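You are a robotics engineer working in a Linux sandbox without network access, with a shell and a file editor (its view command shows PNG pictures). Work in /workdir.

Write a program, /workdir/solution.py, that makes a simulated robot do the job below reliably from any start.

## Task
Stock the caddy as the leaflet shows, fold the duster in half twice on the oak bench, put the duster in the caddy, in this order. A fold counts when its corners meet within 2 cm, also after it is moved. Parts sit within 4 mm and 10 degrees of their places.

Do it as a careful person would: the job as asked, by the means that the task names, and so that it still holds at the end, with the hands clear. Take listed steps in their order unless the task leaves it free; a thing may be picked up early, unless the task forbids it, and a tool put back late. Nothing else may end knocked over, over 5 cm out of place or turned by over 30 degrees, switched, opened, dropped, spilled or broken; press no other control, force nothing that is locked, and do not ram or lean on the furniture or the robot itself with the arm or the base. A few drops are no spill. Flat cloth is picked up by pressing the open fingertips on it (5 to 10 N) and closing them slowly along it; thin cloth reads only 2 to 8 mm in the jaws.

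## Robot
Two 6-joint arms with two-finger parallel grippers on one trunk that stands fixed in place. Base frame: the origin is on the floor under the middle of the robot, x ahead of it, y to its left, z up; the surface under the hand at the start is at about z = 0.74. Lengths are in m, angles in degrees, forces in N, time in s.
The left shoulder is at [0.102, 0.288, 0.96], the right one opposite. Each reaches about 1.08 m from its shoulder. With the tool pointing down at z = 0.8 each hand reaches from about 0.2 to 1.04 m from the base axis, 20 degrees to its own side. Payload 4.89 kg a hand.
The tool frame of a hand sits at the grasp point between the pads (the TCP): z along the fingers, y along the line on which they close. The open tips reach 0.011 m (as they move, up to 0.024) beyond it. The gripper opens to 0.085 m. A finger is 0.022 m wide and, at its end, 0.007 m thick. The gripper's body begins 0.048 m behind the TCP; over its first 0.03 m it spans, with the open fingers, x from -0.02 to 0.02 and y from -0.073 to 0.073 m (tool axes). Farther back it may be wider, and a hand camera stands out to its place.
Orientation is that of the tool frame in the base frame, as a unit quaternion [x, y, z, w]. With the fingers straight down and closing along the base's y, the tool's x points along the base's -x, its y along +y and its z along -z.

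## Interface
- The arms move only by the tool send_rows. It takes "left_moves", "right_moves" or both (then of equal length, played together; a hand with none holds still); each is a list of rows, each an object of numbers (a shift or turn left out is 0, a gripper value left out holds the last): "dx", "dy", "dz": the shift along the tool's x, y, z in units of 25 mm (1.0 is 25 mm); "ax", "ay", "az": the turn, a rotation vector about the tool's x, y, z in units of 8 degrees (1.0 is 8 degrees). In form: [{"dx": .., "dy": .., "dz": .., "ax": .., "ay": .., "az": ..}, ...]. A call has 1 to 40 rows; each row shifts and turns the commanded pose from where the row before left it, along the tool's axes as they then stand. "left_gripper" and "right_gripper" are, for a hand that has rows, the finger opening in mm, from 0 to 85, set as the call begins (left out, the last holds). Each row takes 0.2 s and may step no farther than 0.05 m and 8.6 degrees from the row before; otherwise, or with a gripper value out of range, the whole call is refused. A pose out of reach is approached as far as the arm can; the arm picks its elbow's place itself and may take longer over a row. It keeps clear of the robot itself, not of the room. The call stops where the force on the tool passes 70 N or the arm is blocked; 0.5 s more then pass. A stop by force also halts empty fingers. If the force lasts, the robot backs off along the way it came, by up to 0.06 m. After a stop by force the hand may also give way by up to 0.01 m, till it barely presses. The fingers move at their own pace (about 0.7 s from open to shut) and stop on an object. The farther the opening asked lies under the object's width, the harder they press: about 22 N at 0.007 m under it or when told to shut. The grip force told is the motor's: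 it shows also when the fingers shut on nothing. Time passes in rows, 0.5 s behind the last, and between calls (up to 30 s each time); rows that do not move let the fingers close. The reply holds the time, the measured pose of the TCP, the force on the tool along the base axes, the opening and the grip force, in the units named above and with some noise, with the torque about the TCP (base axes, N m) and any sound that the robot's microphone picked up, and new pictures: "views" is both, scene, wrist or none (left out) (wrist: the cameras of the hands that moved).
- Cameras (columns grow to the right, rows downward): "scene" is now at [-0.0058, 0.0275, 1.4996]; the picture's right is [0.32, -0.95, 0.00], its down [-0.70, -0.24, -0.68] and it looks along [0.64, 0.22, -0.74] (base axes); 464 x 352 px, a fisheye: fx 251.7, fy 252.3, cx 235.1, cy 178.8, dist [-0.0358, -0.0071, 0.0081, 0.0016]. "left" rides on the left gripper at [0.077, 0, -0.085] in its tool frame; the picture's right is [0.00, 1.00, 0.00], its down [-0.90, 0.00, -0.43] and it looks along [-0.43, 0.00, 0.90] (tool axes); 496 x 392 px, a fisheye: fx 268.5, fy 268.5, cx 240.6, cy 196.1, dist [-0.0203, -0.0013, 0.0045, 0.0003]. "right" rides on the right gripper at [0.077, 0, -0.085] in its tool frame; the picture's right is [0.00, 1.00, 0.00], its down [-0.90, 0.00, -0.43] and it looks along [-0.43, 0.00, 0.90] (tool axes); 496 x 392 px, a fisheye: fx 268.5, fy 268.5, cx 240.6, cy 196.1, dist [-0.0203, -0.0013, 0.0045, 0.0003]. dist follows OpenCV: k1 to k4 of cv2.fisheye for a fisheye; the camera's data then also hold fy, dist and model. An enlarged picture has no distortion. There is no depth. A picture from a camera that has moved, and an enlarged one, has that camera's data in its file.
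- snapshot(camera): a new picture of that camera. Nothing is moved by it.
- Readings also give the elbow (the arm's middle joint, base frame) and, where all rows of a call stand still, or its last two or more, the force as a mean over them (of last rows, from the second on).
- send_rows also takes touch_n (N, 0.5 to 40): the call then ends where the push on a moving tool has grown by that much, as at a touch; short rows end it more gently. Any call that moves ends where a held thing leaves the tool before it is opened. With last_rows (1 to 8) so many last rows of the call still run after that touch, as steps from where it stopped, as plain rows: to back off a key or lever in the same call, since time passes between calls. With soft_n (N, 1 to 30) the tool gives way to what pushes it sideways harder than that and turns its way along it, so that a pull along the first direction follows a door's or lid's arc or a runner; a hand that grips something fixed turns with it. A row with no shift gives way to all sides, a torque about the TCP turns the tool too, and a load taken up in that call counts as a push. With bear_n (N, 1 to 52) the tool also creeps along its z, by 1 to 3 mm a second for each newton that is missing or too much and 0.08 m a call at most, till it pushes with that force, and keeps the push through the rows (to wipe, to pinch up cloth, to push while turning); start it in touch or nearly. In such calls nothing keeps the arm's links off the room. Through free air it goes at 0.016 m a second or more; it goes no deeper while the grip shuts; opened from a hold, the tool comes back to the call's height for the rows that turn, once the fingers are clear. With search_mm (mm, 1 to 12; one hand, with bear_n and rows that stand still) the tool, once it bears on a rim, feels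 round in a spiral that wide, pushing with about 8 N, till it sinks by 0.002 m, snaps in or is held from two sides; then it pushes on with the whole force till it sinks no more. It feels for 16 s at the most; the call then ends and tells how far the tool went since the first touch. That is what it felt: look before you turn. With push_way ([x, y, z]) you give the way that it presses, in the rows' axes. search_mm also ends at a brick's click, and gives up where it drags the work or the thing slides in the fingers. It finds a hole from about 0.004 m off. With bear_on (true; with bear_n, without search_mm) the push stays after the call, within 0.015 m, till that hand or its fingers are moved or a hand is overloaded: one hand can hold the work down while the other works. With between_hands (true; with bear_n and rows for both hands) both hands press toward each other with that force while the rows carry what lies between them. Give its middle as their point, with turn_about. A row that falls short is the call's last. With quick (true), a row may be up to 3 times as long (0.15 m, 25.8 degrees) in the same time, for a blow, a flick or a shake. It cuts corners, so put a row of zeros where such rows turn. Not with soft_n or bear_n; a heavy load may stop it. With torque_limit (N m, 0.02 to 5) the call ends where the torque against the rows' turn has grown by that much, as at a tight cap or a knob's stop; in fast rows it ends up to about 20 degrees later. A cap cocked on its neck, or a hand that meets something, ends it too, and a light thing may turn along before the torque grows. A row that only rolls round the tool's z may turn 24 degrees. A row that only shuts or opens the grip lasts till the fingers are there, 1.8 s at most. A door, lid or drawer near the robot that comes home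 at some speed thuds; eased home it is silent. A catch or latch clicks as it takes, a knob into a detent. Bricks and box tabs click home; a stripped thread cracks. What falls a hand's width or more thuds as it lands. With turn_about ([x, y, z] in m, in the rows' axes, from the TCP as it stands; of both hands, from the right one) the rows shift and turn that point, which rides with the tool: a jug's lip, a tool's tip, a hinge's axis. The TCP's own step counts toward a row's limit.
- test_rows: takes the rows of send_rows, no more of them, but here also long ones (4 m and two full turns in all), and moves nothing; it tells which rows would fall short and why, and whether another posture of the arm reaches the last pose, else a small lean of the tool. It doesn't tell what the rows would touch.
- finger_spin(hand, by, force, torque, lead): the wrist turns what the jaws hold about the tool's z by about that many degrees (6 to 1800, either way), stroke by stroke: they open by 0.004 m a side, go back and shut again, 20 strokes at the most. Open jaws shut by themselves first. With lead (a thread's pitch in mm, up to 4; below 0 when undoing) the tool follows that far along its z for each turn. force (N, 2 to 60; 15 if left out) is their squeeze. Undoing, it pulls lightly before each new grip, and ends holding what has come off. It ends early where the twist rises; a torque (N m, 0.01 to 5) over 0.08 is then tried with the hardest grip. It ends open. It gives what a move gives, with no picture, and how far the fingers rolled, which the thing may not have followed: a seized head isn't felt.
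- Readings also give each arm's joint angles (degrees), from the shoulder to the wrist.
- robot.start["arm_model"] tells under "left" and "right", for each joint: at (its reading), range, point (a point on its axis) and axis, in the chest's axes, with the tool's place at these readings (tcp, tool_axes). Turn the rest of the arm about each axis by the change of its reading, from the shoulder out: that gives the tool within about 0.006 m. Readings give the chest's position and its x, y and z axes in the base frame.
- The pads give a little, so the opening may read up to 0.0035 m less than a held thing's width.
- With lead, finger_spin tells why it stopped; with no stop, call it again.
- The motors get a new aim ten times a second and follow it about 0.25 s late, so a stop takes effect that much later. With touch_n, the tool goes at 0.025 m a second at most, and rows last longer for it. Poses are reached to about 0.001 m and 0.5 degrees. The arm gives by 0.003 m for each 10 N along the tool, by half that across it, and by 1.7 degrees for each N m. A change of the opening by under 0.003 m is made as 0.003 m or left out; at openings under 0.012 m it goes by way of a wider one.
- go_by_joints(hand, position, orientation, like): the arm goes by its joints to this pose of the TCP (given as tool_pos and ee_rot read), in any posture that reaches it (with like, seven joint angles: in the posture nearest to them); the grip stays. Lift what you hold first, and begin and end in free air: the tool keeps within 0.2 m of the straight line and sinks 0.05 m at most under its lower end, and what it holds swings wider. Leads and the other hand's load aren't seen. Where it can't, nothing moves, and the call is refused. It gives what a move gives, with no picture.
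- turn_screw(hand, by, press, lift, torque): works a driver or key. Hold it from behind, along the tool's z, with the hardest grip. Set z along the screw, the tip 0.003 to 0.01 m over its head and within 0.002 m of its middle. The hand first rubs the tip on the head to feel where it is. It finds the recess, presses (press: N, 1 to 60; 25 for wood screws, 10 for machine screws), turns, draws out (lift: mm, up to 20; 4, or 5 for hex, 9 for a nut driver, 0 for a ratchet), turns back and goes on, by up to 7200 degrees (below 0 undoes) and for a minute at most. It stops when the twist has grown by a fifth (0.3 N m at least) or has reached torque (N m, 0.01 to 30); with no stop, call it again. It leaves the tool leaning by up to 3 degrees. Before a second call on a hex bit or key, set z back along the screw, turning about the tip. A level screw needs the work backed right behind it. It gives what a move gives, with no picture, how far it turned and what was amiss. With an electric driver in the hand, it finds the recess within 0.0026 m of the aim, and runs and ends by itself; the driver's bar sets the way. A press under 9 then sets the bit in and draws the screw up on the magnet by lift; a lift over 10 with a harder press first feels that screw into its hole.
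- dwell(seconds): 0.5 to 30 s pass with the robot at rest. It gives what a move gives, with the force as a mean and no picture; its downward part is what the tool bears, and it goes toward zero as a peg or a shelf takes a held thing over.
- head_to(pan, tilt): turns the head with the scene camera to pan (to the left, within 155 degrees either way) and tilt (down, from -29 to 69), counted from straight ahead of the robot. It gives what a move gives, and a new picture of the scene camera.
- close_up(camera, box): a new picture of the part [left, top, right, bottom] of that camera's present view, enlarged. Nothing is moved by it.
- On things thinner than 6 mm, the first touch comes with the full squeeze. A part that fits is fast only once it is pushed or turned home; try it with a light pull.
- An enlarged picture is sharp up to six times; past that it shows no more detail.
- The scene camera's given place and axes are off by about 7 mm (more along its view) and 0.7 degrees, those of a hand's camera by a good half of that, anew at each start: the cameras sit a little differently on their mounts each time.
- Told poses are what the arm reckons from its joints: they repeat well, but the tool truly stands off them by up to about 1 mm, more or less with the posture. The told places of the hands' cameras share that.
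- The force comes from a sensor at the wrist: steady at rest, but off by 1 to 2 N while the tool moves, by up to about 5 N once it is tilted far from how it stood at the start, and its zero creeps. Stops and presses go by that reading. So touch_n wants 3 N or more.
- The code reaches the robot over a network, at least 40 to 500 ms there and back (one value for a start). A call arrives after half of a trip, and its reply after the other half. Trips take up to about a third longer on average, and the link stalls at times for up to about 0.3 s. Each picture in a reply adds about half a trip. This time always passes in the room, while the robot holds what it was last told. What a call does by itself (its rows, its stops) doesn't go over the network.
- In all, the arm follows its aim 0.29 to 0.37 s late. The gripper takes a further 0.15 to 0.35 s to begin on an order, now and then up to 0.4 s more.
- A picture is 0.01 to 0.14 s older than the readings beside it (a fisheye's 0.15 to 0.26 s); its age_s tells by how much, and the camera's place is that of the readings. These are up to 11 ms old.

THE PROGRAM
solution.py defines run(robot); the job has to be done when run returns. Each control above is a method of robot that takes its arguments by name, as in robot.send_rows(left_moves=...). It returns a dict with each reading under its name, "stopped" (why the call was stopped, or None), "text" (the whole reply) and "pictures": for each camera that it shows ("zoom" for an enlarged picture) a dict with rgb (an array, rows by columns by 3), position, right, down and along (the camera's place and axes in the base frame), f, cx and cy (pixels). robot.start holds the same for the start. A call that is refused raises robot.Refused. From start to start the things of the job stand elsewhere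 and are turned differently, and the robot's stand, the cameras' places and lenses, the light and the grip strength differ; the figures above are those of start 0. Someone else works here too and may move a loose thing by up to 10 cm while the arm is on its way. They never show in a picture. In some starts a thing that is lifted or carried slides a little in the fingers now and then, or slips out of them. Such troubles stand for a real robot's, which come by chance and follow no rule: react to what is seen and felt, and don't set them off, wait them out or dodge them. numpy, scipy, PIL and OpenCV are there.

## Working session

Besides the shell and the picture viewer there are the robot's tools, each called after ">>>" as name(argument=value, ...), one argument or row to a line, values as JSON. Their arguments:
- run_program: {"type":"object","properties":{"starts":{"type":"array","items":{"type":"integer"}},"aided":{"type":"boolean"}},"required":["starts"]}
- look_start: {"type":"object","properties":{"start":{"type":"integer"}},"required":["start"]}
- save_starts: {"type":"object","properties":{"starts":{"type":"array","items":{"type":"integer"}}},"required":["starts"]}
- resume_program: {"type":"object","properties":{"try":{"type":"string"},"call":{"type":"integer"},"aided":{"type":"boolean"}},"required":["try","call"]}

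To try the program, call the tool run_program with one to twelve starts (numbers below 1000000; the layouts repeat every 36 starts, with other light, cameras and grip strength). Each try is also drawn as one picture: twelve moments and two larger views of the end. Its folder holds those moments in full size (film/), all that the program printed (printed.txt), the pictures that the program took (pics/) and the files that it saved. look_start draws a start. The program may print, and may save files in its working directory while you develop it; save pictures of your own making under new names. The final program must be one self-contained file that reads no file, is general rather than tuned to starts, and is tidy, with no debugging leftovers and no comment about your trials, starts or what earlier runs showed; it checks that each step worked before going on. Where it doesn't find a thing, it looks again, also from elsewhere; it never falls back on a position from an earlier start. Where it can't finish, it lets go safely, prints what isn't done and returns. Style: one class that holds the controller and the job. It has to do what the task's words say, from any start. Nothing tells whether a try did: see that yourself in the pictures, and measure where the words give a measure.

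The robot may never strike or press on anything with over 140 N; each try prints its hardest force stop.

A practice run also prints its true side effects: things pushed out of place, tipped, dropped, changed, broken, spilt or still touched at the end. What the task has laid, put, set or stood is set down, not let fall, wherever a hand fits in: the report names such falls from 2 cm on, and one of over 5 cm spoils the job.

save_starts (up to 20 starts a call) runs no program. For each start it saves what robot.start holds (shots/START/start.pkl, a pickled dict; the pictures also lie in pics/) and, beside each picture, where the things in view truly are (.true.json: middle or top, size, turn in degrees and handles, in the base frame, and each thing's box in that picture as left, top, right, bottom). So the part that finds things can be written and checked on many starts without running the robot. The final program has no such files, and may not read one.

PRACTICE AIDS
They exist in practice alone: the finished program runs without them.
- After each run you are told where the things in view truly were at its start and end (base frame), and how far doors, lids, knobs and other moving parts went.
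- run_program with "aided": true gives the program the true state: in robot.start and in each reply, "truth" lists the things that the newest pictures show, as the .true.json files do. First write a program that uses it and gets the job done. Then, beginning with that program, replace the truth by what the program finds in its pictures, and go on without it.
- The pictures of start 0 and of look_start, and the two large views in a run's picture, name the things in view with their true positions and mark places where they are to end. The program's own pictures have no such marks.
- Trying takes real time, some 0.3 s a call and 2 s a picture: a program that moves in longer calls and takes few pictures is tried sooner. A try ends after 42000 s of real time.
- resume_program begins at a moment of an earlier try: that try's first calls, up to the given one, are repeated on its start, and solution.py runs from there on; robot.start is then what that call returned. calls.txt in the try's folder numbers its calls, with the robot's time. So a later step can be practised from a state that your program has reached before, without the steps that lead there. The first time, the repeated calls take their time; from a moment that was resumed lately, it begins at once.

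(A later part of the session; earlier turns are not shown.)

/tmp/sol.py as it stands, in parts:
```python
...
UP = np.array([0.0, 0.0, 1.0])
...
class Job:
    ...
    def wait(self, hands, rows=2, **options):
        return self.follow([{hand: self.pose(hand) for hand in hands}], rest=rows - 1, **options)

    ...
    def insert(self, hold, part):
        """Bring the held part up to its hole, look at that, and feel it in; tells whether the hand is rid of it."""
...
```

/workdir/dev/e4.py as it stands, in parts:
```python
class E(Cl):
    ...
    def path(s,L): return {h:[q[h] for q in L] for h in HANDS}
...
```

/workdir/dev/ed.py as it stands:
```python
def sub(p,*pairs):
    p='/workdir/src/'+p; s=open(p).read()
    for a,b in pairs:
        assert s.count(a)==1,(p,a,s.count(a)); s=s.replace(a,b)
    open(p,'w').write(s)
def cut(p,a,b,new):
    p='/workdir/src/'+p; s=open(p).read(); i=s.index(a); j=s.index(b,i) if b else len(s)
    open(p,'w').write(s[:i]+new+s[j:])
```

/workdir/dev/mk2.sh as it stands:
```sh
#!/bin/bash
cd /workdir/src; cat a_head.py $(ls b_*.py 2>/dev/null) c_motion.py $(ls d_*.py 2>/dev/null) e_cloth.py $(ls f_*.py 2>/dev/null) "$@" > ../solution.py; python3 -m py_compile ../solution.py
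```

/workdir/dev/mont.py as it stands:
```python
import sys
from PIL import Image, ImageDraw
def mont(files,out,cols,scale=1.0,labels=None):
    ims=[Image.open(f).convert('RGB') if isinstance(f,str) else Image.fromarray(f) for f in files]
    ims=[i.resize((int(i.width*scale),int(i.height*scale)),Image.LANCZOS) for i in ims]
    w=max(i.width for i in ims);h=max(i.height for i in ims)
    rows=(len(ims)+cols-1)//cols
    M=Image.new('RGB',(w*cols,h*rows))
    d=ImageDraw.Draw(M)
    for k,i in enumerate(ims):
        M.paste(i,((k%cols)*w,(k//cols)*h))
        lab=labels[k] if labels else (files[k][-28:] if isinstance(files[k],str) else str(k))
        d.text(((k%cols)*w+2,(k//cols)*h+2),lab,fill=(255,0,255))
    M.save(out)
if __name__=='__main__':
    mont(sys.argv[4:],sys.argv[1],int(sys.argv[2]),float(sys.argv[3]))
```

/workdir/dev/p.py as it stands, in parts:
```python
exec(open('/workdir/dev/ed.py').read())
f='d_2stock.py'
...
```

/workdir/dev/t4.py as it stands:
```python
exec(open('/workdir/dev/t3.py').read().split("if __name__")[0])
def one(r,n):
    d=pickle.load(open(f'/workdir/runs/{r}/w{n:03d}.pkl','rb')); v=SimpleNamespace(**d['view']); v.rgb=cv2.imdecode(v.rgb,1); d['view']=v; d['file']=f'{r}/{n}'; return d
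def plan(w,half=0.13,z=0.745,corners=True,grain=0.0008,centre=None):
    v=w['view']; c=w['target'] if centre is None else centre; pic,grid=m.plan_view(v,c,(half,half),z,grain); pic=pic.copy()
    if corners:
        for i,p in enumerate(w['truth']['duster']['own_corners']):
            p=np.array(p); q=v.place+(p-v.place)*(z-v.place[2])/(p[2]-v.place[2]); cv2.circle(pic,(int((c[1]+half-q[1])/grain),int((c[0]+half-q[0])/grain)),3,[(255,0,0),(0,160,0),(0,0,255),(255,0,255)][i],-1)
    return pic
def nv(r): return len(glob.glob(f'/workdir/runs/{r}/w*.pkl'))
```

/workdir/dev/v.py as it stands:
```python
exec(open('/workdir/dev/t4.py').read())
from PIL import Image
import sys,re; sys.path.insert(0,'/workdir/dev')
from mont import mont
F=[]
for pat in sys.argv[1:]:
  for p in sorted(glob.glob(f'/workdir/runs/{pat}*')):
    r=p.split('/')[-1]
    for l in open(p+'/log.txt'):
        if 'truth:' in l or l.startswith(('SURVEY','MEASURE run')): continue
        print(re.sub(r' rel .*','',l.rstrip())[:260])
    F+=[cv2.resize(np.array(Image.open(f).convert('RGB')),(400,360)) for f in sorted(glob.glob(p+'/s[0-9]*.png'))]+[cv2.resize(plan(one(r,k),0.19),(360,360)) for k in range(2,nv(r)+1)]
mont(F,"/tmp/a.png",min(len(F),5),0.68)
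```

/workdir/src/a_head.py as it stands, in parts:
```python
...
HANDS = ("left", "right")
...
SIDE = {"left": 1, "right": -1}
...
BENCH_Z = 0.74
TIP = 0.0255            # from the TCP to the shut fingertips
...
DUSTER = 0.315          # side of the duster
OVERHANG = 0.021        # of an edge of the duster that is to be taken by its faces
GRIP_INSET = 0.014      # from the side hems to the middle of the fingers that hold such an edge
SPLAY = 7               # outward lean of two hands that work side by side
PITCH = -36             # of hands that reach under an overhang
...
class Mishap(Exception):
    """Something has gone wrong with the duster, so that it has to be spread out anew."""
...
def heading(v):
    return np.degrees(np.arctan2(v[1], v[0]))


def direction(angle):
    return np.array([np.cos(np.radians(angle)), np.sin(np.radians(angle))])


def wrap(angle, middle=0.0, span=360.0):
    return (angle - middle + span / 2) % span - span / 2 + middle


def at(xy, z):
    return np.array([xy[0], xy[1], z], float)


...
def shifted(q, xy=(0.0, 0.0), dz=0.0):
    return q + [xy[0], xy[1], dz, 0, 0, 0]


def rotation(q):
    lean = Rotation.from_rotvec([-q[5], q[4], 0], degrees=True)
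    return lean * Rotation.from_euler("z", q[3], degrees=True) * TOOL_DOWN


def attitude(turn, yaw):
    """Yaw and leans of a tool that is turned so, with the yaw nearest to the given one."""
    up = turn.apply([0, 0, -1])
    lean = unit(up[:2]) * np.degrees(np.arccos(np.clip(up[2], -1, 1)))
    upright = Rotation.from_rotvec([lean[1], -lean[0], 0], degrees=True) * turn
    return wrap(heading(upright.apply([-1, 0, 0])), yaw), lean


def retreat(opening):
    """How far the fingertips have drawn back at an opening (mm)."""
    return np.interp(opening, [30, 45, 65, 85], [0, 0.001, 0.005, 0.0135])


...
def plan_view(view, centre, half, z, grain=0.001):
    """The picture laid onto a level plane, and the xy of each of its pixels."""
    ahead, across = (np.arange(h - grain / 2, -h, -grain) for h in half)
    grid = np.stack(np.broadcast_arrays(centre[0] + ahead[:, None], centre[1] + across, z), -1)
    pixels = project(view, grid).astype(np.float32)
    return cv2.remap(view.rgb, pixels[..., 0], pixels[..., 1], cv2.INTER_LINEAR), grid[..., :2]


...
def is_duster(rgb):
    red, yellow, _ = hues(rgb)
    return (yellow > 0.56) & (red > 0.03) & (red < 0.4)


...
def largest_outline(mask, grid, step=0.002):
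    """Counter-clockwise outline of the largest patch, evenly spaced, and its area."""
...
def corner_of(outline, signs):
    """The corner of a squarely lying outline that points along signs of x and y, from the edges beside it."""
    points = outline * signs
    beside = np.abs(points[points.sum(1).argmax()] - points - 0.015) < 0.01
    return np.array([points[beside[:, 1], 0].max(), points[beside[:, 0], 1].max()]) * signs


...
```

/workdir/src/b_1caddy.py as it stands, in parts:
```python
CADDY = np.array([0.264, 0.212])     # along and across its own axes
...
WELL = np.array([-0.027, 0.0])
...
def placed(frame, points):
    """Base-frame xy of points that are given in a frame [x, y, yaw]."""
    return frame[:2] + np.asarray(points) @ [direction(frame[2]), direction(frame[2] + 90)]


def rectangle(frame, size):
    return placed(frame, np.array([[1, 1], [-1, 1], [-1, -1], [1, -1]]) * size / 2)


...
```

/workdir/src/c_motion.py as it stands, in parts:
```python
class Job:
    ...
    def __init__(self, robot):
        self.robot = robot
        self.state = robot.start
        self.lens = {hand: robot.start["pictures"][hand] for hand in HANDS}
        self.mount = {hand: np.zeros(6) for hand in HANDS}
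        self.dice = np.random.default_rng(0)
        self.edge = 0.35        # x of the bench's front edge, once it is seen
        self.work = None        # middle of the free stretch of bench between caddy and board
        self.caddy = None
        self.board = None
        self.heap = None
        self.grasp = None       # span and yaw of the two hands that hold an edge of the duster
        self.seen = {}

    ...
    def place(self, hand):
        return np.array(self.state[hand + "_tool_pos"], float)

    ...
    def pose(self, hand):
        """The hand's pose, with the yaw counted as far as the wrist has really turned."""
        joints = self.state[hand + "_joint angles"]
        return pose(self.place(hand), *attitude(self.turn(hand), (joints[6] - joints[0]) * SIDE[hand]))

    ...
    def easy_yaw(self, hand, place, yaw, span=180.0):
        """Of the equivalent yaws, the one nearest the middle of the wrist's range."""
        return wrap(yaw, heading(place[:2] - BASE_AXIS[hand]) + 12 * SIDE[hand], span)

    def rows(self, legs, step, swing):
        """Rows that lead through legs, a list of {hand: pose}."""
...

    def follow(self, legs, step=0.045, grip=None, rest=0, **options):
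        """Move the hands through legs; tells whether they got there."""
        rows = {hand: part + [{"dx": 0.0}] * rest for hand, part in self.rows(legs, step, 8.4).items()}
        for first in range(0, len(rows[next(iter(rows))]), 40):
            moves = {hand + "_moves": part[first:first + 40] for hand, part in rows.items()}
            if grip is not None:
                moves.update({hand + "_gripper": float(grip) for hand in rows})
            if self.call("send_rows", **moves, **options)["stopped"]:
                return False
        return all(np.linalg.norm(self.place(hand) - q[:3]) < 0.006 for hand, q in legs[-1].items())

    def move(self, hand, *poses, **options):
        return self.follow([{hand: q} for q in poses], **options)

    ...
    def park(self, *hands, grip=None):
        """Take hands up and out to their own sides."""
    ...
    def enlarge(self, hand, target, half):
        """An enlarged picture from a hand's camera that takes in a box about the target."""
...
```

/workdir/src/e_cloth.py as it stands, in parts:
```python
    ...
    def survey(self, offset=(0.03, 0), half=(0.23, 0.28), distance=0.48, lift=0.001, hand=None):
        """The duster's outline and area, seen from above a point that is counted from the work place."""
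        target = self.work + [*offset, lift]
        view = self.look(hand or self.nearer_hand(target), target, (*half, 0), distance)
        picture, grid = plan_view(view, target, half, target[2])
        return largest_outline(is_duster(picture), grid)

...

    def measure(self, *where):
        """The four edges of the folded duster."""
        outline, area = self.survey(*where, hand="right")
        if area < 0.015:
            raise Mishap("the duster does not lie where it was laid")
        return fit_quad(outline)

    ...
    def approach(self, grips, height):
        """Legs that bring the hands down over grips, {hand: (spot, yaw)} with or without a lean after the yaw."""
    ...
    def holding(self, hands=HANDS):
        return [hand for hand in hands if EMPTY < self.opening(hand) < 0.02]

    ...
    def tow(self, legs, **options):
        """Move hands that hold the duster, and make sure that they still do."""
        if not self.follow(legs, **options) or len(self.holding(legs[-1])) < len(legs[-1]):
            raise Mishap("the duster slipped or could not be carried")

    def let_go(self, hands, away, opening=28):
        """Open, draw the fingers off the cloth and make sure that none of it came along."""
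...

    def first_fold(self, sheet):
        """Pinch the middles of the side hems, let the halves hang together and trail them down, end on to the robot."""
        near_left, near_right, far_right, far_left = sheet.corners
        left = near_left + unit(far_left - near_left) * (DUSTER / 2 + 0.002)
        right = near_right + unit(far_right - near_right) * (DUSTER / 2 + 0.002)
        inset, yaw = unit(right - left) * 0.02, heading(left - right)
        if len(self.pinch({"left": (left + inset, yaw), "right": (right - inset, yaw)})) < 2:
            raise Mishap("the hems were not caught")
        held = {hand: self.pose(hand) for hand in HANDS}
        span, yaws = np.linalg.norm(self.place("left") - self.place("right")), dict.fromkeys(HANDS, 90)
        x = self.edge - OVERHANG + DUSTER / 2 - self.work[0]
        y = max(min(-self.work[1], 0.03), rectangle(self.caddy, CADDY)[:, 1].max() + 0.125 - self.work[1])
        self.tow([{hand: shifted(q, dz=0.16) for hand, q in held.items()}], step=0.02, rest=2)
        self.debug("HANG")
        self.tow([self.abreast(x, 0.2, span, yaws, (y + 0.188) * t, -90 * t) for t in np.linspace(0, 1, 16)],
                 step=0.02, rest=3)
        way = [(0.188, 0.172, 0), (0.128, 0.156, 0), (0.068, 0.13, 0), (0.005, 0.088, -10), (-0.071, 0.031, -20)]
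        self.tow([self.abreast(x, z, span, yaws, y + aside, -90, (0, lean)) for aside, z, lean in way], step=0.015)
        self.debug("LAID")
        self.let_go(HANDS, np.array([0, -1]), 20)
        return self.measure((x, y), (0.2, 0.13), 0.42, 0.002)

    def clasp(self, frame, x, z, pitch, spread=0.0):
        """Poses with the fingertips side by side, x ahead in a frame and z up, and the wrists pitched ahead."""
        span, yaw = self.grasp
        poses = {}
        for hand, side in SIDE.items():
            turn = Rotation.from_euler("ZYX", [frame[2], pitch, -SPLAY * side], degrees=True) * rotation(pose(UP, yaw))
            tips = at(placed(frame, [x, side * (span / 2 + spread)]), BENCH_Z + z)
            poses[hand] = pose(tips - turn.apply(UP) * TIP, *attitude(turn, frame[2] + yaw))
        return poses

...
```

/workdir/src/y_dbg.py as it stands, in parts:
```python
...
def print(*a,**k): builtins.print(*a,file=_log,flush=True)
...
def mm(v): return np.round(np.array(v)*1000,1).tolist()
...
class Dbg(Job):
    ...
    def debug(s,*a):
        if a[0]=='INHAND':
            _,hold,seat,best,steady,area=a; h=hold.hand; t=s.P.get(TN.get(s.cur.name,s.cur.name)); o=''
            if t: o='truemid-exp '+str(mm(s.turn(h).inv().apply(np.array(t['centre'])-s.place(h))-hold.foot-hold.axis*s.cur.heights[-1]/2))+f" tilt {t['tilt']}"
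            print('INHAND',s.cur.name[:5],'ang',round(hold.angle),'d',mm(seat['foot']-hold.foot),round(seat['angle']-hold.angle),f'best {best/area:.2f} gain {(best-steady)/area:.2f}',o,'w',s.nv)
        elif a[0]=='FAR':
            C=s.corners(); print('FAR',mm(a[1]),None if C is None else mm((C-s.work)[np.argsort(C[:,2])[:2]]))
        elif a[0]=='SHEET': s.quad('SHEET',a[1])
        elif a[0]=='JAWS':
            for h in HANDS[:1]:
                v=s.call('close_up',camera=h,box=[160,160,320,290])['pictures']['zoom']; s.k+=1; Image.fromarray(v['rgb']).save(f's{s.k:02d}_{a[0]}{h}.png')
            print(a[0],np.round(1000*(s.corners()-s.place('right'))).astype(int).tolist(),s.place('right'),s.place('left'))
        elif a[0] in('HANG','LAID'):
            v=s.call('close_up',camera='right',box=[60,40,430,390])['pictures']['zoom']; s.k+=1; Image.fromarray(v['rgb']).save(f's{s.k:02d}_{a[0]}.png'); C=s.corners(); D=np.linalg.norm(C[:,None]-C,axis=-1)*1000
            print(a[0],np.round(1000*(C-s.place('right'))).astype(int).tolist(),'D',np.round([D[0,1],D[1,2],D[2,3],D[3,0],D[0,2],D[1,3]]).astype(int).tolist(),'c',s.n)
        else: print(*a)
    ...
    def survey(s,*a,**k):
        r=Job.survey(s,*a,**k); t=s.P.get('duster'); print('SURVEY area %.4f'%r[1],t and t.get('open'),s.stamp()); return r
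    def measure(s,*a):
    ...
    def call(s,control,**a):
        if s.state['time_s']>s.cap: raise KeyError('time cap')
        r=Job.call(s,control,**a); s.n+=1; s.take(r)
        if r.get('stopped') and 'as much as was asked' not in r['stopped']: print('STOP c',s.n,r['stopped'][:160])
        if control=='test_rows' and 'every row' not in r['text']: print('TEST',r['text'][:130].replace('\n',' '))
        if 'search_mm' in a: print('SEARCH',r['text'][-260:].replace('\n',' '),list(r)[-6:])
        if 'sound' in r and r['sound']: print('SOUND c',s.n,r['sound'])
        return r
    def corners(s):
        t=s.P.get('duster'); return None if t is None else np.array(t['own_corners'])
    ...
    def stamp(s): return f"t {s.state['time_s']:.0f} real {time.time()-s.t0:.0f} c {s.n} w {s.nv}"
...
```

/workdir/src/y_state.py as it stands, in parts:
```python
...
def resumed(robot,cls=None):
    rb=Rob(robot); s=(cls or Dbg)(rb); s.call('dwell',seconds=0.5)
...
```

```bash
cd /workdir && python - <<'E'
exec(open('/workdir/dev/ed.py').read())
sub('c_motion.py',("        self.grasp = None       # span and yaw of the two hands that hold an edge of the duster\n","        self.span = None        # between the two hands that hold an end of the duster\n"))
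sub('a_head.py',("OVERHANG = 0.021 ","OVERHANG = 0.022 "))
cut('e_cloth.py','    def clasp(self','','''    def slide(self, piece, end):
        """Press on the folded duster and slide it until an end, given by its corners, juts over the bench's front."""
        middle = piece.corners.mean(0)
        axis = end.mean(0) - middle
        goal = np.array([self.edge - OVERHANG + np.linalg.norm(axis), self.lane()])
        turn = wrap(180 - heading(axis), -45)
        yaw, touch = self.easy_yaw("right", middle, 90 + turn / 2) - turn / 2, BENCH_Z + TIP - retreat(85) + 0.005
        if not self.follow(self.approach({"right": (middle, yaw)}, touch + 0.015), grip=85):
            raise Mishap("the hand did not get onto the duster")
        self.move("right", pose(at(middle, touch), yaw), step=0.004, bear_n=4, rest=2)
        level = self.place("right")[2]
        for spot in (middle, goal):
            self.move("right", pose(at(spot, level), yaw + turn), step=0.008, swing=5, bear_n=4, rest=1)
        self.move("right", shifted(self.pose("right"), dz=0.06), step=0.02)
        return self.measure(goal, np.linalg.norm(axis))

    def clasp(self, frame, x, z, pitch, spread=0.0):
        """Poses with the fingertips side by side, x ahead in a frame and z up, and the wrists pitched ahead."""
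        poses = {}
        for hand, side in SIDE.items():
            turn = Rotation.from_euler("ZYX", [frame[2], pitch, -SPLAY * side], degrees=True) * rotation(pose(UP, -90))
            tips = at(placed(frame, [x, side * (self.span / 2 + spread)]), BENCH_Z + z)
            poses[hand] = pose(tips - turn.apply(UP) * TIP, *attitude(turn, -90))
        return poses

    def carry(self, frame, *way, step=0.012):
        """Lead the clasped end through stops (x, z, pitch) in a frame."""
        self.tow([self.clasp(frame, *stop) for stop in way], step=step, rest=2)

    def near_corners(self, piece):
        return np.array([corner_of(piece.outline, [-1, side]) for side in (1, -1)])

    def take_overhang(self, piece):
        """Take the end that juts over the bench's front by its faces; gives the frame of the grips and their depth."""
        if abs(self.edge - self.near_corners(piece)[:, 0].mean() - OVERHANG) > 0.004:
            piece = self.slide(piece, piece.corners[:2])
        ahead, across = self.near_corners(piece).T
        jut = self.edge - ahead
        self.debug("JUT", mm(jut))
        if jut.min() < 0.012 or jut.max() > 0.035:
            raise Mishap("the duster does not jut over the bench's edge as it should")
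        frame = np.array([self.edge, across.mean(), 0])
        self.span = np.ptp(across) - 2 * GRIP_INSET

        def under(x, z, opening=85):
            """Poses with the tips of the lower fingers there."""
            jaw = opening / 2000 * direction(-PITCH) + retreat(opening) * direction(-PITCH - 90)
            return self.clasp(frame, x + jaw[0], z + jaw[1], PITCH)

        self.park(*HANDS)
        way = [self.clasp(frame, 0, 0.2, 0, 0.12), self.clasp(frame, -0.01, 0.1, PITCH / 2),
               under(-0.04, -0.005), under(-0.022, -0.033)]
        if not (self.follow(way, grip=85) and self.follow([under(-0.003, -0.033)], step=0.006, touch_n=6)):
            raise Mishap("the hands did not get under the duster")
        self.follow([under(-0.003, 0.001), under(-0.001, 0.005)], step=0.006)
        for opening in (68, 51, 34, 17, 0):
            self.follow([under(-0.001, 0.007, opening)], step=0.005, grip=opening, rest=1)
        self.debug("JAWS")
        if len(self.holding()) < 2:
            raise Mishap("the end of the duster was not caught")
        return frame, jut[0]

    def far_corner(self, near):
        """The far left corner of the strip, near a place, seen by the left hand while it holds the other end."""
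        target = at(near, BENCH_Z + 0.003)
        picture, grid = plan_view(self.enlarge("left", target, (0.06, 0.05, 0)), target, (0.06, 0.05), target[2])
        outline, area = largest_outline(is_duster(picture), grid)
        if area < 0.0009:
            raise Mishap("the far end of the duster is not where it should be")
        self.debug("FAR", corner_of(outline, [1, 1]) - self.work[:2])
        return corner_of(outline, [1, 1])

    def second_fold(self, strip):
        """Lift the near end of the strip, which draws the far end nearer, and lay the one on the other."""
        frame, bite = self.take_overhang(strip)
        self.carry(frame, (-0.005, 0.05, PITCH), (0, 0.1, PITCH / 2), (0.035, 0.145, 0), step=0.015)
        self.debug("HANG")
        half = self.span / 2 + GRIP_INSET
        corner = frame[:2] + [0.19, half]
        for way in ((-0.087, 0.115, 5), (-0.049, 0.075, 12)), ((-0.011, 0.03, 18), (0, 0.012, 20)):
            corner = self.far_corner(corner)
            self.carry([*corner - [bite, half], 0], *way)
        self.debug("LAID")
        self.let_go(HANDS, np.array([1, 0]), 18)
        return self.measure(corner - DUSTER / 4, DUSTER / 4)

    def stow(self, packet):
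        """Hang the packet by the end with the four corners, set its crease down in the well and lay it back."""
        packet = self.slide(packet, packet.corners[2:])
        frame, bite = self.take_overhang(packet)
        length = packet.edges[1::2].mean() - bite
        self.carry(frame, (0, 0.05, PITCH), (0.025, 0.12, PITCH / 2), (0.06, 0.19, -10), step=0.015)
        self.debug("HANG")
        self.carry(self.caddy, (0, 0.19, -10), step=0.02)
        self.carry(self.caddy, (0.047, length + 0.03, -10))
        self.carry(self.caddy, (0.047, length + 0.008, -10), (0.017, length - 0.002, -14))
        self.debug("HANG")
        self.carry(self.caddy, (-0.015, length - 0.024, -18), (-0.045, length - 0.058, -22), (-0.07, 0.04, -25),
                   (-0.083, 0.018, -25))
        self.debug("LAID")
        self.let_go(HANDS, np.array([-0.6, 0]), 20)
        return self.measure(placed(self.caddy, WELL), DUSTER / 4, 0.01, 0.018)
''')
sub('e_cloth.py',
('''    def measure(self, *where):
        """The four edges of the folded duster."""
        outline, area = self.survey(*where, hand="right")
''','''    def measure(self, middle, reach, lift=0.003, margin=0.045):
        """The four edges of the folded duster, which reaches about that far from its middle toward the robot."""
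        half = (reach + margin, DUSTER / 4 + margin)
        outline, area = self.survey(middle - self.work[:2], half, 0.3 + 0.75 * reach, lift, "right")
'''),
('''    def first_fold(self, sheet):''','''    def lane(self):
        """The y at which both hands reach under the folded duster most easily, and it lies clear of the caddy."""
        return max(min(0, self.work[1] + 0.03), rectangle(self.caddy, CADDY)[:, 1].max() + 0.125)

    def first_fold(self, sheet):'''),
('''        x = self.edge - OVERHANG + DUSTER / 2 - self.work[0]
        y = max(min(-self.work[1], 0.03), rectangle(self.caddy, CADDY)[:, 1].max() + 0.125 - self.work[1])
''','''        middle = np.array([self.edge - OVERHANG + DUSTER / 2, self.lane()])
        x, y = middle - self.work[:2]
'''),
("self.measure((x, y), (0.2, 0.13), 0.42, 0.002)","self.measure(middle, DUSTER / 2)"))
sub('c_motion.py',("def follow(self, legs, step=0.045, grip=None, rest=0, **options):","def follow(self, legs, step=0.045, swing=8.4, grip=None, rest=0, **options):"),("self.rows(legs, step, 8.4)","self.rows(legs, step, swing)"))
E
cat > src/z5.py <<'E'
def run(robot):
    s=resumed(robot); s.cap=s.state['time_s']+500
    try:
        s.stow(s.second_fold(s.measure(np.array([s.edge+0.137,s.place('right')[1]]),DUSTER/2))); print('DONE',s.stamp())
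    except Exception: print(traceback.format_exc()[-400:])
E
python dev/mkres.py 028_start202 >/dev/null; bash dev/mk2.sh y_dbg.py y_state.py z5.py; grep -n "def placed" -A6 src/b_1caddy.py; grep -n "^UP\|^WELL\|^CADDY" src/*.py; grep -n "def measure" -A1 src/y_dbg.py
```

```text
13:def placed(frame, points):
14-    """Base-frame xy of points that are given in a frame [x, y, yaw]."""
15-    return frame[:2] + np.asarray(points) @ [direction(frame[2]), direction(frame[2] + 90)]
16-
17-
18-def rectangle(frame, size):
19-    return placed(frame, np.array([[1, 1], [-1, 1], [-1, -1], [1, -1]]) * size / 2)
src/b_1caddy.py:3:CADDY = np.array([0.264, 0.212])     # along and across its own axes
src/b_1caddy.py:4:CADDY_Z = 0.77
src/b_1caddy.py:9:WELL = np.array([-0.027, 0.0])
src/b_1caddy.py:10:WELL_SIDE = 0.198
src/b_2parts.py:4:UP = np.array([0.0, 0.0, 1.0])
53:    def measure(s,*a):
54-        q=Job.measure(s,*a); s.quad('MEASURE '+traceback.extract_stack()[-2].name,q); return q
```

>>> resume_program(
  try="049_start202",
  call=94,
  aided=true,
)

```text
start 202: the program ran to its end; ended at 375 s after 59 calls; force stops 0; side effects: none; picture: runs/062_start202/film.png
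truly, at the start (base frame, m): stubby brush middle [0.493, 0.339, 0.786], turned 45.0 degrees; air puffer middle [0.668, 0.241, 0.795], turned -75.0 degrees; cleaner bottle middle [0.543, 0.32, 0.785], turned -101.0 degrees; swab tube middle [0.654, 0.387, 0.783], turned -114.0 degrees; duster middle [0.606, -0.007, 0.757], its own corners [[0.545, -0.045, 0.741], [0.492, 0.009, 0.744], [0.672, -0.014, 0.741], [0.618, -0.083, 0.746]], 25% lying open; oak bench top [0.678, -0.02, 0.74], turned -90.0 degrees; caddy top [0.521, -0.325, 0.746], turned -90.0 degrees; caddy middle [0.548, -0.325, 0.755], turned -90.0 degrees; cleaning job board middle [0.548, 0.315, 0.744], turned -90.0 degrees; leaflet middle [0.863, 0.05, 0.873], turned -95.0 degrees
truly, at the end (base frame, m): stubby brush middle [0.493, 0.339, 0.786], turned 45.0 degrees; air puffer middle [0.668, 0.241, 0.795], turned -75.0 degrees; cleaner bottle middle [0.543, 0.32, 0.785], turned -101.0 degrees; swab tube middle [0.654, 0.387, 0.783], turned -114.0 degrees; duster middle [0.519, -0.323, 0.75], its own corners [[0.444, -0.399, 0.754], [0.439, -0.401, 0.749], [0.444, -0.403, 0.747], [0.537, -0.294, 0.747]], 26% lying open; oak bench top [0.678, -0.02, 0.74], turned -90.0 degrees; caddy top [0.521, -0.325, 0.746], turned -90.0 degrees; caddy middle [0.548, -0.325, 0.755], turned -90.0 degrees; cleaning job board middle [0.548, 0.315, 0.744], turned -90.0 degrees
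```

```bash
cd /workdir && python dev/v.py 062_
```

```text
STATE 028_start202
     TRUE [[-190.6, 56.4, -13.0], [-191.6, 58.4, -4.0], [123.4, 57.4, 4.0], [119.4, 55.4, 2.0]] d01,12,23,30,02,13 [9, 315, 5, 310, 314, 311] t 243 real 6 c 3 w 1
JUT [21.0, 27.0]
JAWS [[0, 137, -2], [-1, 139, 2], [304, 144, -23], [300, 142, -25]] [ 0.3432 -0.0736  0.7679] [0.343  0.0635 0.7676]
HANG [[-1, 135, 1], [0, 137, 3], [212, 144, -164], [209, 143, -166]] D [3, 270, 4, 268, 270, 269] c 15
FAR [81.5, 59.9] [[75.4, 58.4, 3.0], [78.4, 59.4, 5.0]]
FAR [79.0, 61.4] [[75.4, 58.4, 3.0], [78.4, 60.4, 5.0]]
LAID [[0, 136, 1], [1, 138, 2], [15, 145, -31], [12, 143, -33]] D [2, 37, 4, 37, 36, 37] c 20
MEASURE second_fold edges [159.8, 160.8, 161.1, 166.4] stray 3.1 gaps [4.6, 2.0, 0.8, 3.0]
     TRUE [[86.4, 54.4, 13.0], [90.4, 57.4, 4.0], [81.4, 59.4, 3.0], [77.4, 58.4, 1.0]] d01,12,23,30,02,13 [10, 9, 5, 16, 12, 13] t 292 real 161 c 26 w 4
MEASURE slide edges [160.1, 165.0, 159.3, 161.9] stray 3.1 gaps [0.2, 2.3, 4.3, 2.1]
     TRUE [[-182.6, -88.6, 10.0], [-185.6, -91.6, 4.0], [-176.6, -93.6, 3.0], [-173.6, -92.6, 1.0]] d01,12,23,30,02,13 [7, 9, 4, 13, 10, 12] t 318 real 262 c 33 w 5
JUT [20.9, 18.9]
JAWS [[5, -5, -6], [3, -7, -5], [10, -10, -15], [9, -8, -28]] [ 0.343  -0.0696  0.7689] [0.3426 0.0693 0.7681]
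HANG [[2, -5, -7], [1, -7, -5], [2, -10, -17], [-1, 116, -141]] D [3, 12, 177, 181, 11, 183] c 45
HANG [[3, -6, -7], [1, -7, -5], [4, -10, -17], [-10, 124, -142]] D [3, 13, 184, 188, 11, 190] c 49
LAID [[5, -6, -8], [3, -7, -6], [7, -10, -17], [82, 99, -35]] D [3, 12, 134, 133, 10, 135] c 51
MEASURE stow edges [157.7, 157.3, 160.1, 156.5] stray 3.1 gaps [0.4, 0.5, 3.4, 1.9]
     TRUE [[-82.6, -411.6, 14.0], [-87.6, -413.6, 9.0], [-82.6, -415.6, 7.0], [10.4, -306.6, 7.0]] d01,12,23,30,02,13 [7, 6, 143, 140, 8, 145] t 374 real 458 c 57 w 6
DONE t 374 real 458 c 57 w 6
```

View /tmp/a.png

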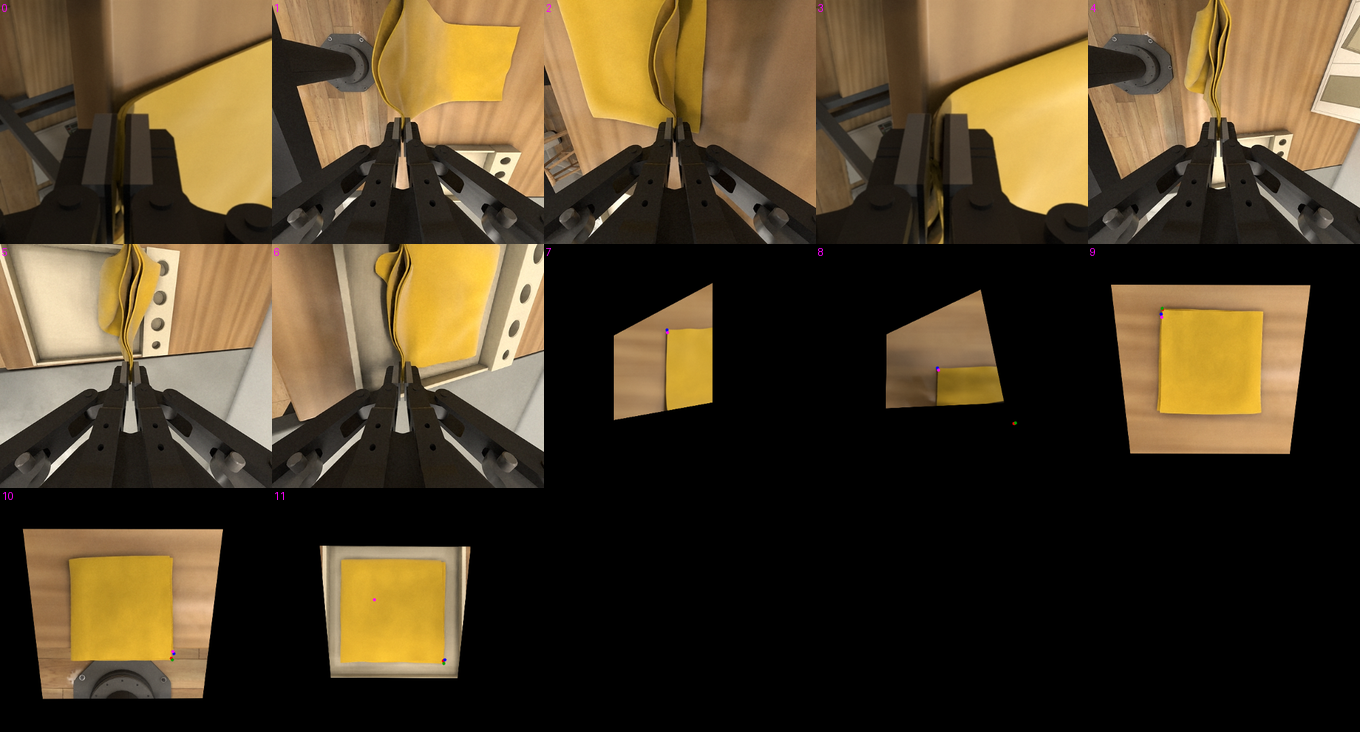

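```bash
cd /workdir; python - <<'E'
exec(open('/workdir/dev/ed.py').read())
sub('a_head.py',("OVERHANG = 0.022 ","OVERHANG = 0.025 "))
sub('e_cloth.py',("return frame, jut[0]","return frame, jut[0] + 0.005"),("self.carry([*corner - [bite, half], 0], *way)","self.carry([*corner - [bite + 0.005, half], 0], *way)"),("jut.max() > 0.035","jut.max() > 0.037"),("length = packet.edges[1::2].mean() - bite","length = packet.edges[1::2].mean() - bite + 0.005"))
sub('y_dbg.py',(",s.place('right'),s.place('left'))",",'open',mm([s.opening(h) for h in HANDS]))"))
E
for s in 122 142 154; do echo == $s; sed -n '/STOCKED/,$p' runs/045_start$s/log.txt | grep -E "^(SURVEY|PINCH|SHEET|TROUBLE|Folding|SHORT|STOP)" | sed -E 's/ real.* w / w/; s/ gaps.*\]\]//; s/SURVEY area/S/; s/PINCH//' | cut -c1-130 | head -24; done; cat dev/t4.py
```

```text
== 122
S 0.0192 None t 857 w201
 {'left': ([-2.8, 32.1], -18, 4.4, 28)} ['left'] t 875 w201
S 0.0256 None t 890 w202
 {'left': ([24.6, 31.4], -99, 3.7, 25), 'right': ([-7.6, -180.3], 81, 8.8, 17)} ['left', 'right'] t 906 w202
S 0.0336 None t 935 w203
 {'left': ([122.9, 126.5], -88, 5.1, 19), 'right': ([130.7, -128.4], 92, 10.5, 15)} ['left', 'right'] t 952 w203
S 0.0329 None t 982 w204
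 {'left': ([-20.7, 145.4], -60, 2.7, 37), 'right': ([132.0, -123.0], 120, 2.7, 11)} ['left', 'right'] t 1002 w204
S 0.0338 None t 1031 w205
 {'left': ([133.2, 175.0], 45, 2.7, 9), 'right': ([-14.2, 28.0], 45, 6.1, 4)} ['left', 'right'] t 1051 w205
S 0.0384 None t 1082 w206
 {'left': ([-104.9, -84.5], -9, 3.1, 18), 'right': ([148.6, -122.4], -9, 4.4, 2)} ['left', 'right'] t 1105 w206
S 0.0366 None t 1135 w207
 {'left': ([-84.2, -125.5], 17, 2.7, 19)} ['left'] t 1153 w207
S 0.0306 None t 1169 w208
 {'left': ([-58.3, 140.7], -76, 7.5, 34), 'right': ([20.8, -171.2], 104, 2.7, 9)} ['left', 'right'] t 1185 w208
S 0.0472 None t 1212 w209
 {'left': ([140.9, 170.4], 43, 6.8, 31), 'right': ([-34.2, 7.2], 43, 6.5, 19)} ['left', 'right'] t 1232 w209
S 0.0376 None t 1262 w210
 {'left': ([130.0, 118.8], 43, 4.4, 16), 'right': ([-91.7, -87.5], 43, 2.4, 13)} ['left', 'right'] t 1281 w210
S 0.0338 None t 1310 w211
 {'left': ([129.6, 107.8], 58, 11.9, 81), 'right': ([29.7, -51.0], 58, 2.4, 21)} ['left', 'right'] t 1334 w211
S 0.0440 None t 1363 w212
 {'left': ([129.8, 152.5], 58, 3.7, 13), 'right': ([-25.3, -100.0], 58, 2.4, 29)} ['left', 'right'] t 1384 w212
== 142
SHORT c 435 {'left': [-0.01, 0.0, -0.0]}
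S 0.0183 None t 613 w180
 {'right': ([-20.7, 10.9], -9, 3.2, 24)} ['right'] t 628 w180
S 0.0336 None t 641 w181
 {'left': ([9.0, 150.8], -104, 4.0, 33), 'right': ([-63.7, -135.4], 76, 0.0, 39)} ['left'] t 655 w181
 {'right': ([-63.3, -127.4], 76, 2.7, 14)} ['right'] t 667 w181
S 0.0454 None t 692 w182
 {'left': ([-17.7, 32.5], -53, 3.5, 18), 'right': ([133.0, -170.8], -53, 3.2, 17)} ['left', 'right'] t 709 w182
S 0.0478 None t 734 w183
 {'left': ([155.8, 137.2], 3, 3.5, 2), 'right': ([-112.9, 123.8], 3, 2.5, 15)} ['left', 'right'] t 749 w183
S 0.0461 None t 775 w184
 {'left': ([115.4, 120.2], -86, 3.5, 25), 'right': ([131.9, -100.3], 94, 3.2, 19)} ['left', 'right'] t 793 w184
S 0.0402 None t 818 w185
 {'left': ([136.0, 120.9], 3, 11.2, 15), 'right': ([-89.3, 109.0], 3, 12.0, 25)} ['left', 'right'] t 835 w185
S 0.0897 None t 860 w186
SHEET edges [293.2, 313.7, 270.5, 320.3] stray 15.9
 {'right': ([-114.0, -144.2], 51, 2.7, 14)} ['right'] t 873 w186
S 0.0307 None t 887 w187
 {'left': ([21.0, 159.9], -101, 5.5, 21), 'right': ([-26.9, -76.8], 79, 2.5, 23)} ['left', 'right'] t 900 w187
S 0.0284 None t 927 w188
 {'left': ([122.7, 146.3], -90, 6.7, 20), 'right': ([122.9, -136.9], 90, 3.5, 36)} ['left', 'right'] t 944 w188
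S 0.0402 None t 970 w189
 {'right': ([23.4, 42.1], -13, 2.7, 32)} ['right'] t 985 w189
S 0.0376 None t 999 w190
== 154
S 0.0183 None t 668 w166
 {'left': ([59.9, 67.7], -1, 2.9, 28)} ['left'] t 681 w166
S 0.0295 None t 696 w167
 {'left': ([20.4, 40.3], -91, 4.8, 26), 'right': ([15.2, -172.5], 89, 3.2, 31)} ['left', 'right'] t 715 w167
S 0.0376 None t 742 w168
 {'left': ([129.5, 116.2], -93, 6.1, 19), 'right': ([115.8, -126.5], 87, 3.2, 18)} ['left', 'right'] t 760 w168
S 0.0389 None t 787 w169
 {'left': ([-73.7, 144.9], -5, 2.6, 12), 'right': ([130.6, 125.8], -5, 4.8, 26)} ['left', 'right'] t 804 w169
S 0.0418 None t 832 w170
 {'left': ([-83.0, -140.6], 4, 3.8, 16), 'right': ([157.2, -125.1], 4, 3.2, 20)} ['left', 'right'] t 851 w170
S 0.0340 None t 880 w171
 {'left': ([-87.4, -115.0], -4, 1.6, 14), 'right': ([132.5, -132.3], -4, 2.6, 9)} ['left', 'right'] t 898 w171
S 0.0382 None t 927 w172
 {'left': ([-50.9, -118.0], -126, 7.7, 58)} ['left'] t 941 w172
S 0.0374 None t 958 w173
 {'left': ([-4.3, 99.4], -89, 2.6, 20), 'right': ([0.4, -158.1], 91, 3.5, 41)} ['left', 'right'] t 978 w173
S 0.0460 None t 1006 w174
 {'left': ([144.0, 131.2], 34, 3.5, 23), 'right': ([-38.1, 9.2], 34, 2.9, 28)} ['left', 'right'] t 1024 w174
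S 0.0792 None t 1052 w175
SHEET edges [282.5, 283.5, 272.5, 284.1] stray 27.8
 {'left': ([-107.7, 117.3], -91, 3.5, 10), 'right': ([-112.9, -120.0], 89, 3.2, 17)} ['left', 'right'] t 1070 w175
S 0.0860 None t 1097 w176
SHEET edges [282.8, 310.8, 279.5, 301.4] stray 12.4
 {'left': ([143.0, -117.8], 4, 2.6, 10), 'right': ([-122.4, -134.1], 4, 2.6, 19)} ['left', 'right'] t 1114 w176
exec(open('/workdir/dev/t3.py').read().split("if __name__")[0])
def one(r,n):
    d=pickle.load(open(f'/workdir/runs/{r}/w{n:03d}.pkl','rb')); v=SimpleNamespace(**d['view']); v.rgb=cv2.imdecode(v.rgb,1); d['view']=v; d['file']=f'{r}/{n}'; return d
def plan(w,half=0.13,z=0.745,corners=True,grain=0.0008,centre=None):
    v=w['view']; c=w['target'] if centre is None else centre; pic,grid=m.plan_view(v,c,(half,half),z,grain); pic=pic.copy()
    if corners:
        for i,p in enumerate(w['truth']['duster']['own_corners']):
            p=np.array(p); q=v.place+(p-v.place)*(z-v.place[2])/(p[2]-v.place[2]); cv2.circle(pic,(int((c[1]+half-q[1])/grain),int((c[0]+half-q[0])/grain)),3,[(255,0,0),(0,160,0),(0,0,255),(255,0,255)][i],-1)
    return pic
def nv(r): return len(glob.glob(f'/workdir/runs/{r}/w*.pkl'))
```

```bash
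cd /workdir && cat > dev/fl.py <<'E'
exec(open('/workdir/dev/t4.py').read())
import sys,re,ast; sys.path.insert(0,'/workdir/dev')
from mont import mont
F=[]; N=int(sys.argv[1])
for r in sys.argv[2:]:
    L=open(f'/workdir/runs/{r}/log.txt').read().split('\n'); row=[]
    for i,l in enumerate(L):
        if l.startswith('SURVEY'):
            k=int(l.split()[-1]); w=one(r,k)
            if 'find_duster' not in w['by']: continue
            c=w['target']; g=0.0022; H=0.25
            pic=plan(w,H,grain=g,corners='duster' in w['truth'])
            for l2 in L[i+1:]:
                if l2.startswith('SURVEY'): break
                if l2.startswith('PINCH'):
                    for h,(p,yaw,*_) in ast.literal_eval(re.search(r'\{.*\}',l2).group(0)).items():
                        p=np.array(p)/1000+c[:2]-[0.03,0]; d=m.direction(yaw+90)*0.025
                        cv2.line(pic,*[(int((c[1]+H-q[1])/g),int((c[0]+H-q[0])/g)) for q in(p-d,p+d)],(0,0,0),1)
            row.append(pic[20:-20,10:-10])
    row=row[:N]; F+=row+[row[0]*0]*(N-len(row))
mont(F,"/tmp/a.png",min(N,7),1)
E
python dev/fl.py 7 045_start122 045_start142 045_start154 045_start124 045_start193
```

```text
(no output)
```

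View /tmp/a.png

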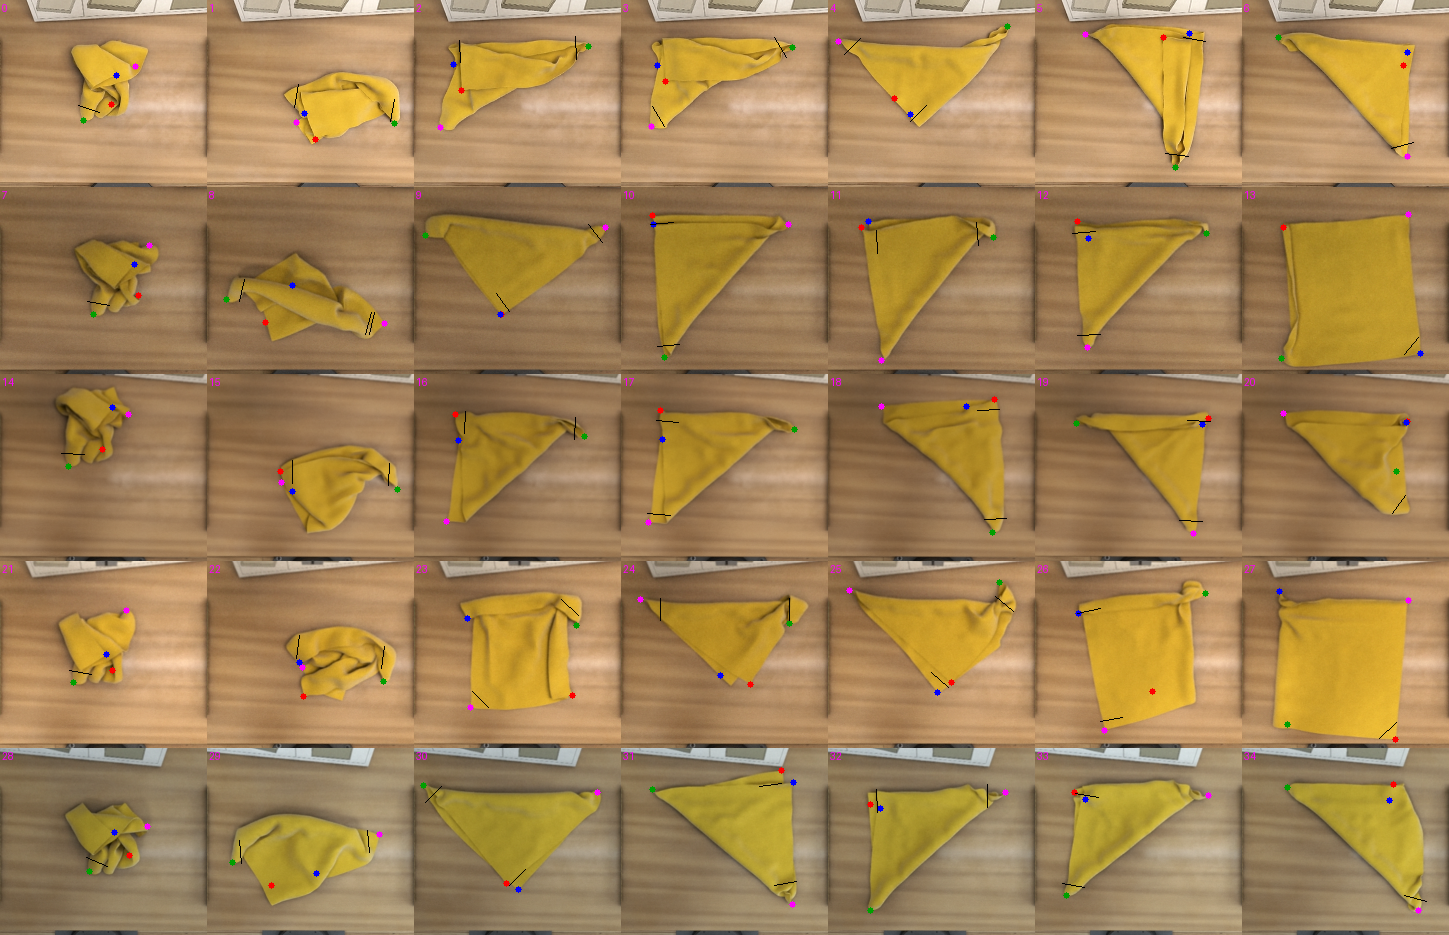

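```bash
cd /workdir; cat > src/z8.py <<'E'
def run(robot):
    s=resumed(robot); s.cap=s.state['time_s']+400; y=s.place('right')[1]; s.park('left')
    P=[(40,5),(32,5),(40,3),(50,3),(26,5),(50,6)]
    try:
        for k in range(18):
            w,f=P[(k+k//6)%6]; h='right'
            spot=np.array([s.edge+0.265-0.046*(k%6),y+(-0.045,0.0,0.04)[k//6]])
            g={h:(spot,90 if k//6==1 else 0)}; touch=BENCH_Z+TIP-retreat(w)+0.002
            s.follow(s.approach(g,touch+0.012)[(0 if k==0 else -1):],grip=w)
            s.follow(s.approach(g,touch)[-1:],step=0.004,bear_n=f,rest=1)
            for width in (w/2,0): s.wait(g,3,grip=width,bear_n=f)
            a=s.opening(h); s.move(h,shifted(s.pose(h),dz=0.02),rest=2); b=s.opening(h)
            v=s.call('close_up',camera=h,box=[190,170,290,260])['pictures']['zoom']; s.k+=1; Image.fromarray(v['rgb']).save(f's{s.k:02d}_p.png')
            print(k,w,f,mm([a,b]))
            s.move(h,shifted(s.pose(h),dz=-0.018)); s.wait(g,3,grip=w,bear_n=f); s.move(h,shifted(s.pose(h),dz=0.04))
    except Exception: print(traceback.format_exc()[-400:])
E
bash dev/mk2.sh y_dbg.py y_state.py z8.py
```

```text
(no output)
```

>>> resume_program(
  try="049_start202",
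  call=94,
  aided=true,
)

```text
start 202: the program ran to its end; ended at 543 s after 165 calls; force stops 0; side effects: none; picture: runs/063_start202/film.png
truly, at the start (base frame, m): stubby brush middle [0.493, 0.339, 0.786], turned 45.0 degrees; air puffer middle [0.668, 0.241, 0.795], turned -75.0 degrees; cleaner bottle middle [0.543, 0.32, 0.785], turned -101.0 degrees; swab tube middle [0.654, 0.387, 0.783], turned -114.0 degrees; duster middle [0.606, -0.007, 0.757], its own corners [[0.545, -0.045, 0.741], [0.492, 0.009, 0.744], [0.672, -0.014, 0.741], [0.618, -0.083, 0.746]], 25% lying open; oak bench top [0.678, -0.02, 0.74], turned -90.0 degrees; caddy top [0.521, -0.325, 0.746], turned -90.0 degrees; caddy middle [0.548, -0.325, 0.755], turned -90.0 degrees; cleaning job board middle [0.548, 0.315, 0.744], turned -90.0 degrees; leaflet middle [0.863, 0.05, 0.873], turned -95.0 degrees
truly, at the end (base frame, m): stubby brush middle [0.493, 0.339, 0.786], turned 45.0 degrees; air puffer middle [0.668, 0.241, 0.795], turned -75.0 degrees; cleaner bottle middle [0.543, 0.32, 0.785], turned -101.0 degrees; swab tube middle [0.654, 0.387, 0.783], turned -114.0 degrees; duster middle [0.508, 0.008, 0.744], its own corners [[0.353, 0.078, 0.741], [0.401, 0.087, 0.741], [0.649, 0.088, 0.743], [0.65, 0.086, 0.742]], 47% lying open; oak bench top [0.678, -0.02, 0.74], turned -90.0 degrees; caddy top [0.521, -0.325, 0.746], turned -90.0 degrees; cleaning job board middle [0.548, 0.315, 0.744], turned -90.0 degrees; caddy middle [0.548, -0.325, 0.755], turned -90.0 degrees
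```

```bash
cd /workdir && grep -v truth runs/063_*/log.txt | tr '\n' ';'; python - <<'E'
import sys,glob,numpy as np,cv2; sys.path.insert(0,'dev')
from mont import mont
from PIL import Image
mont([cv2.resize(np.array(Image.open(f).convert('RGB')),(200,180)) for f in sorted(glob.glob('runs/063_start202/s*_p.png'))],'/tmp/a.png',6,1)
E
```

```text
STATE 028_start202;0 40 5 [3.5, 3.5];1 32 5 [1.6, 1.6];2 40 3 [3.2, 3.2];3 50 3 [4.5, 4.5];4 26 5 [3.8, 3.8];5 50 6 [3.8, 3.8];6 32 5 [5.8, 2.9];7 40 3 [2.9, 2.9];8 50 3 [8.3, 8.0];9 26 5 [0.0, 0.0];10 50 6 [3.8, 3.8];11 40 5 [3.5, 3.5];12 40 3 [2.9, 2.9];13 50 3 [2.6, 2.6];14 26 5 [1.9, 1.9];15 50 6 [2.9, 2.9];16 40 5 [2.6, 2.6];17 32 5 [1.9, 1.9];
```

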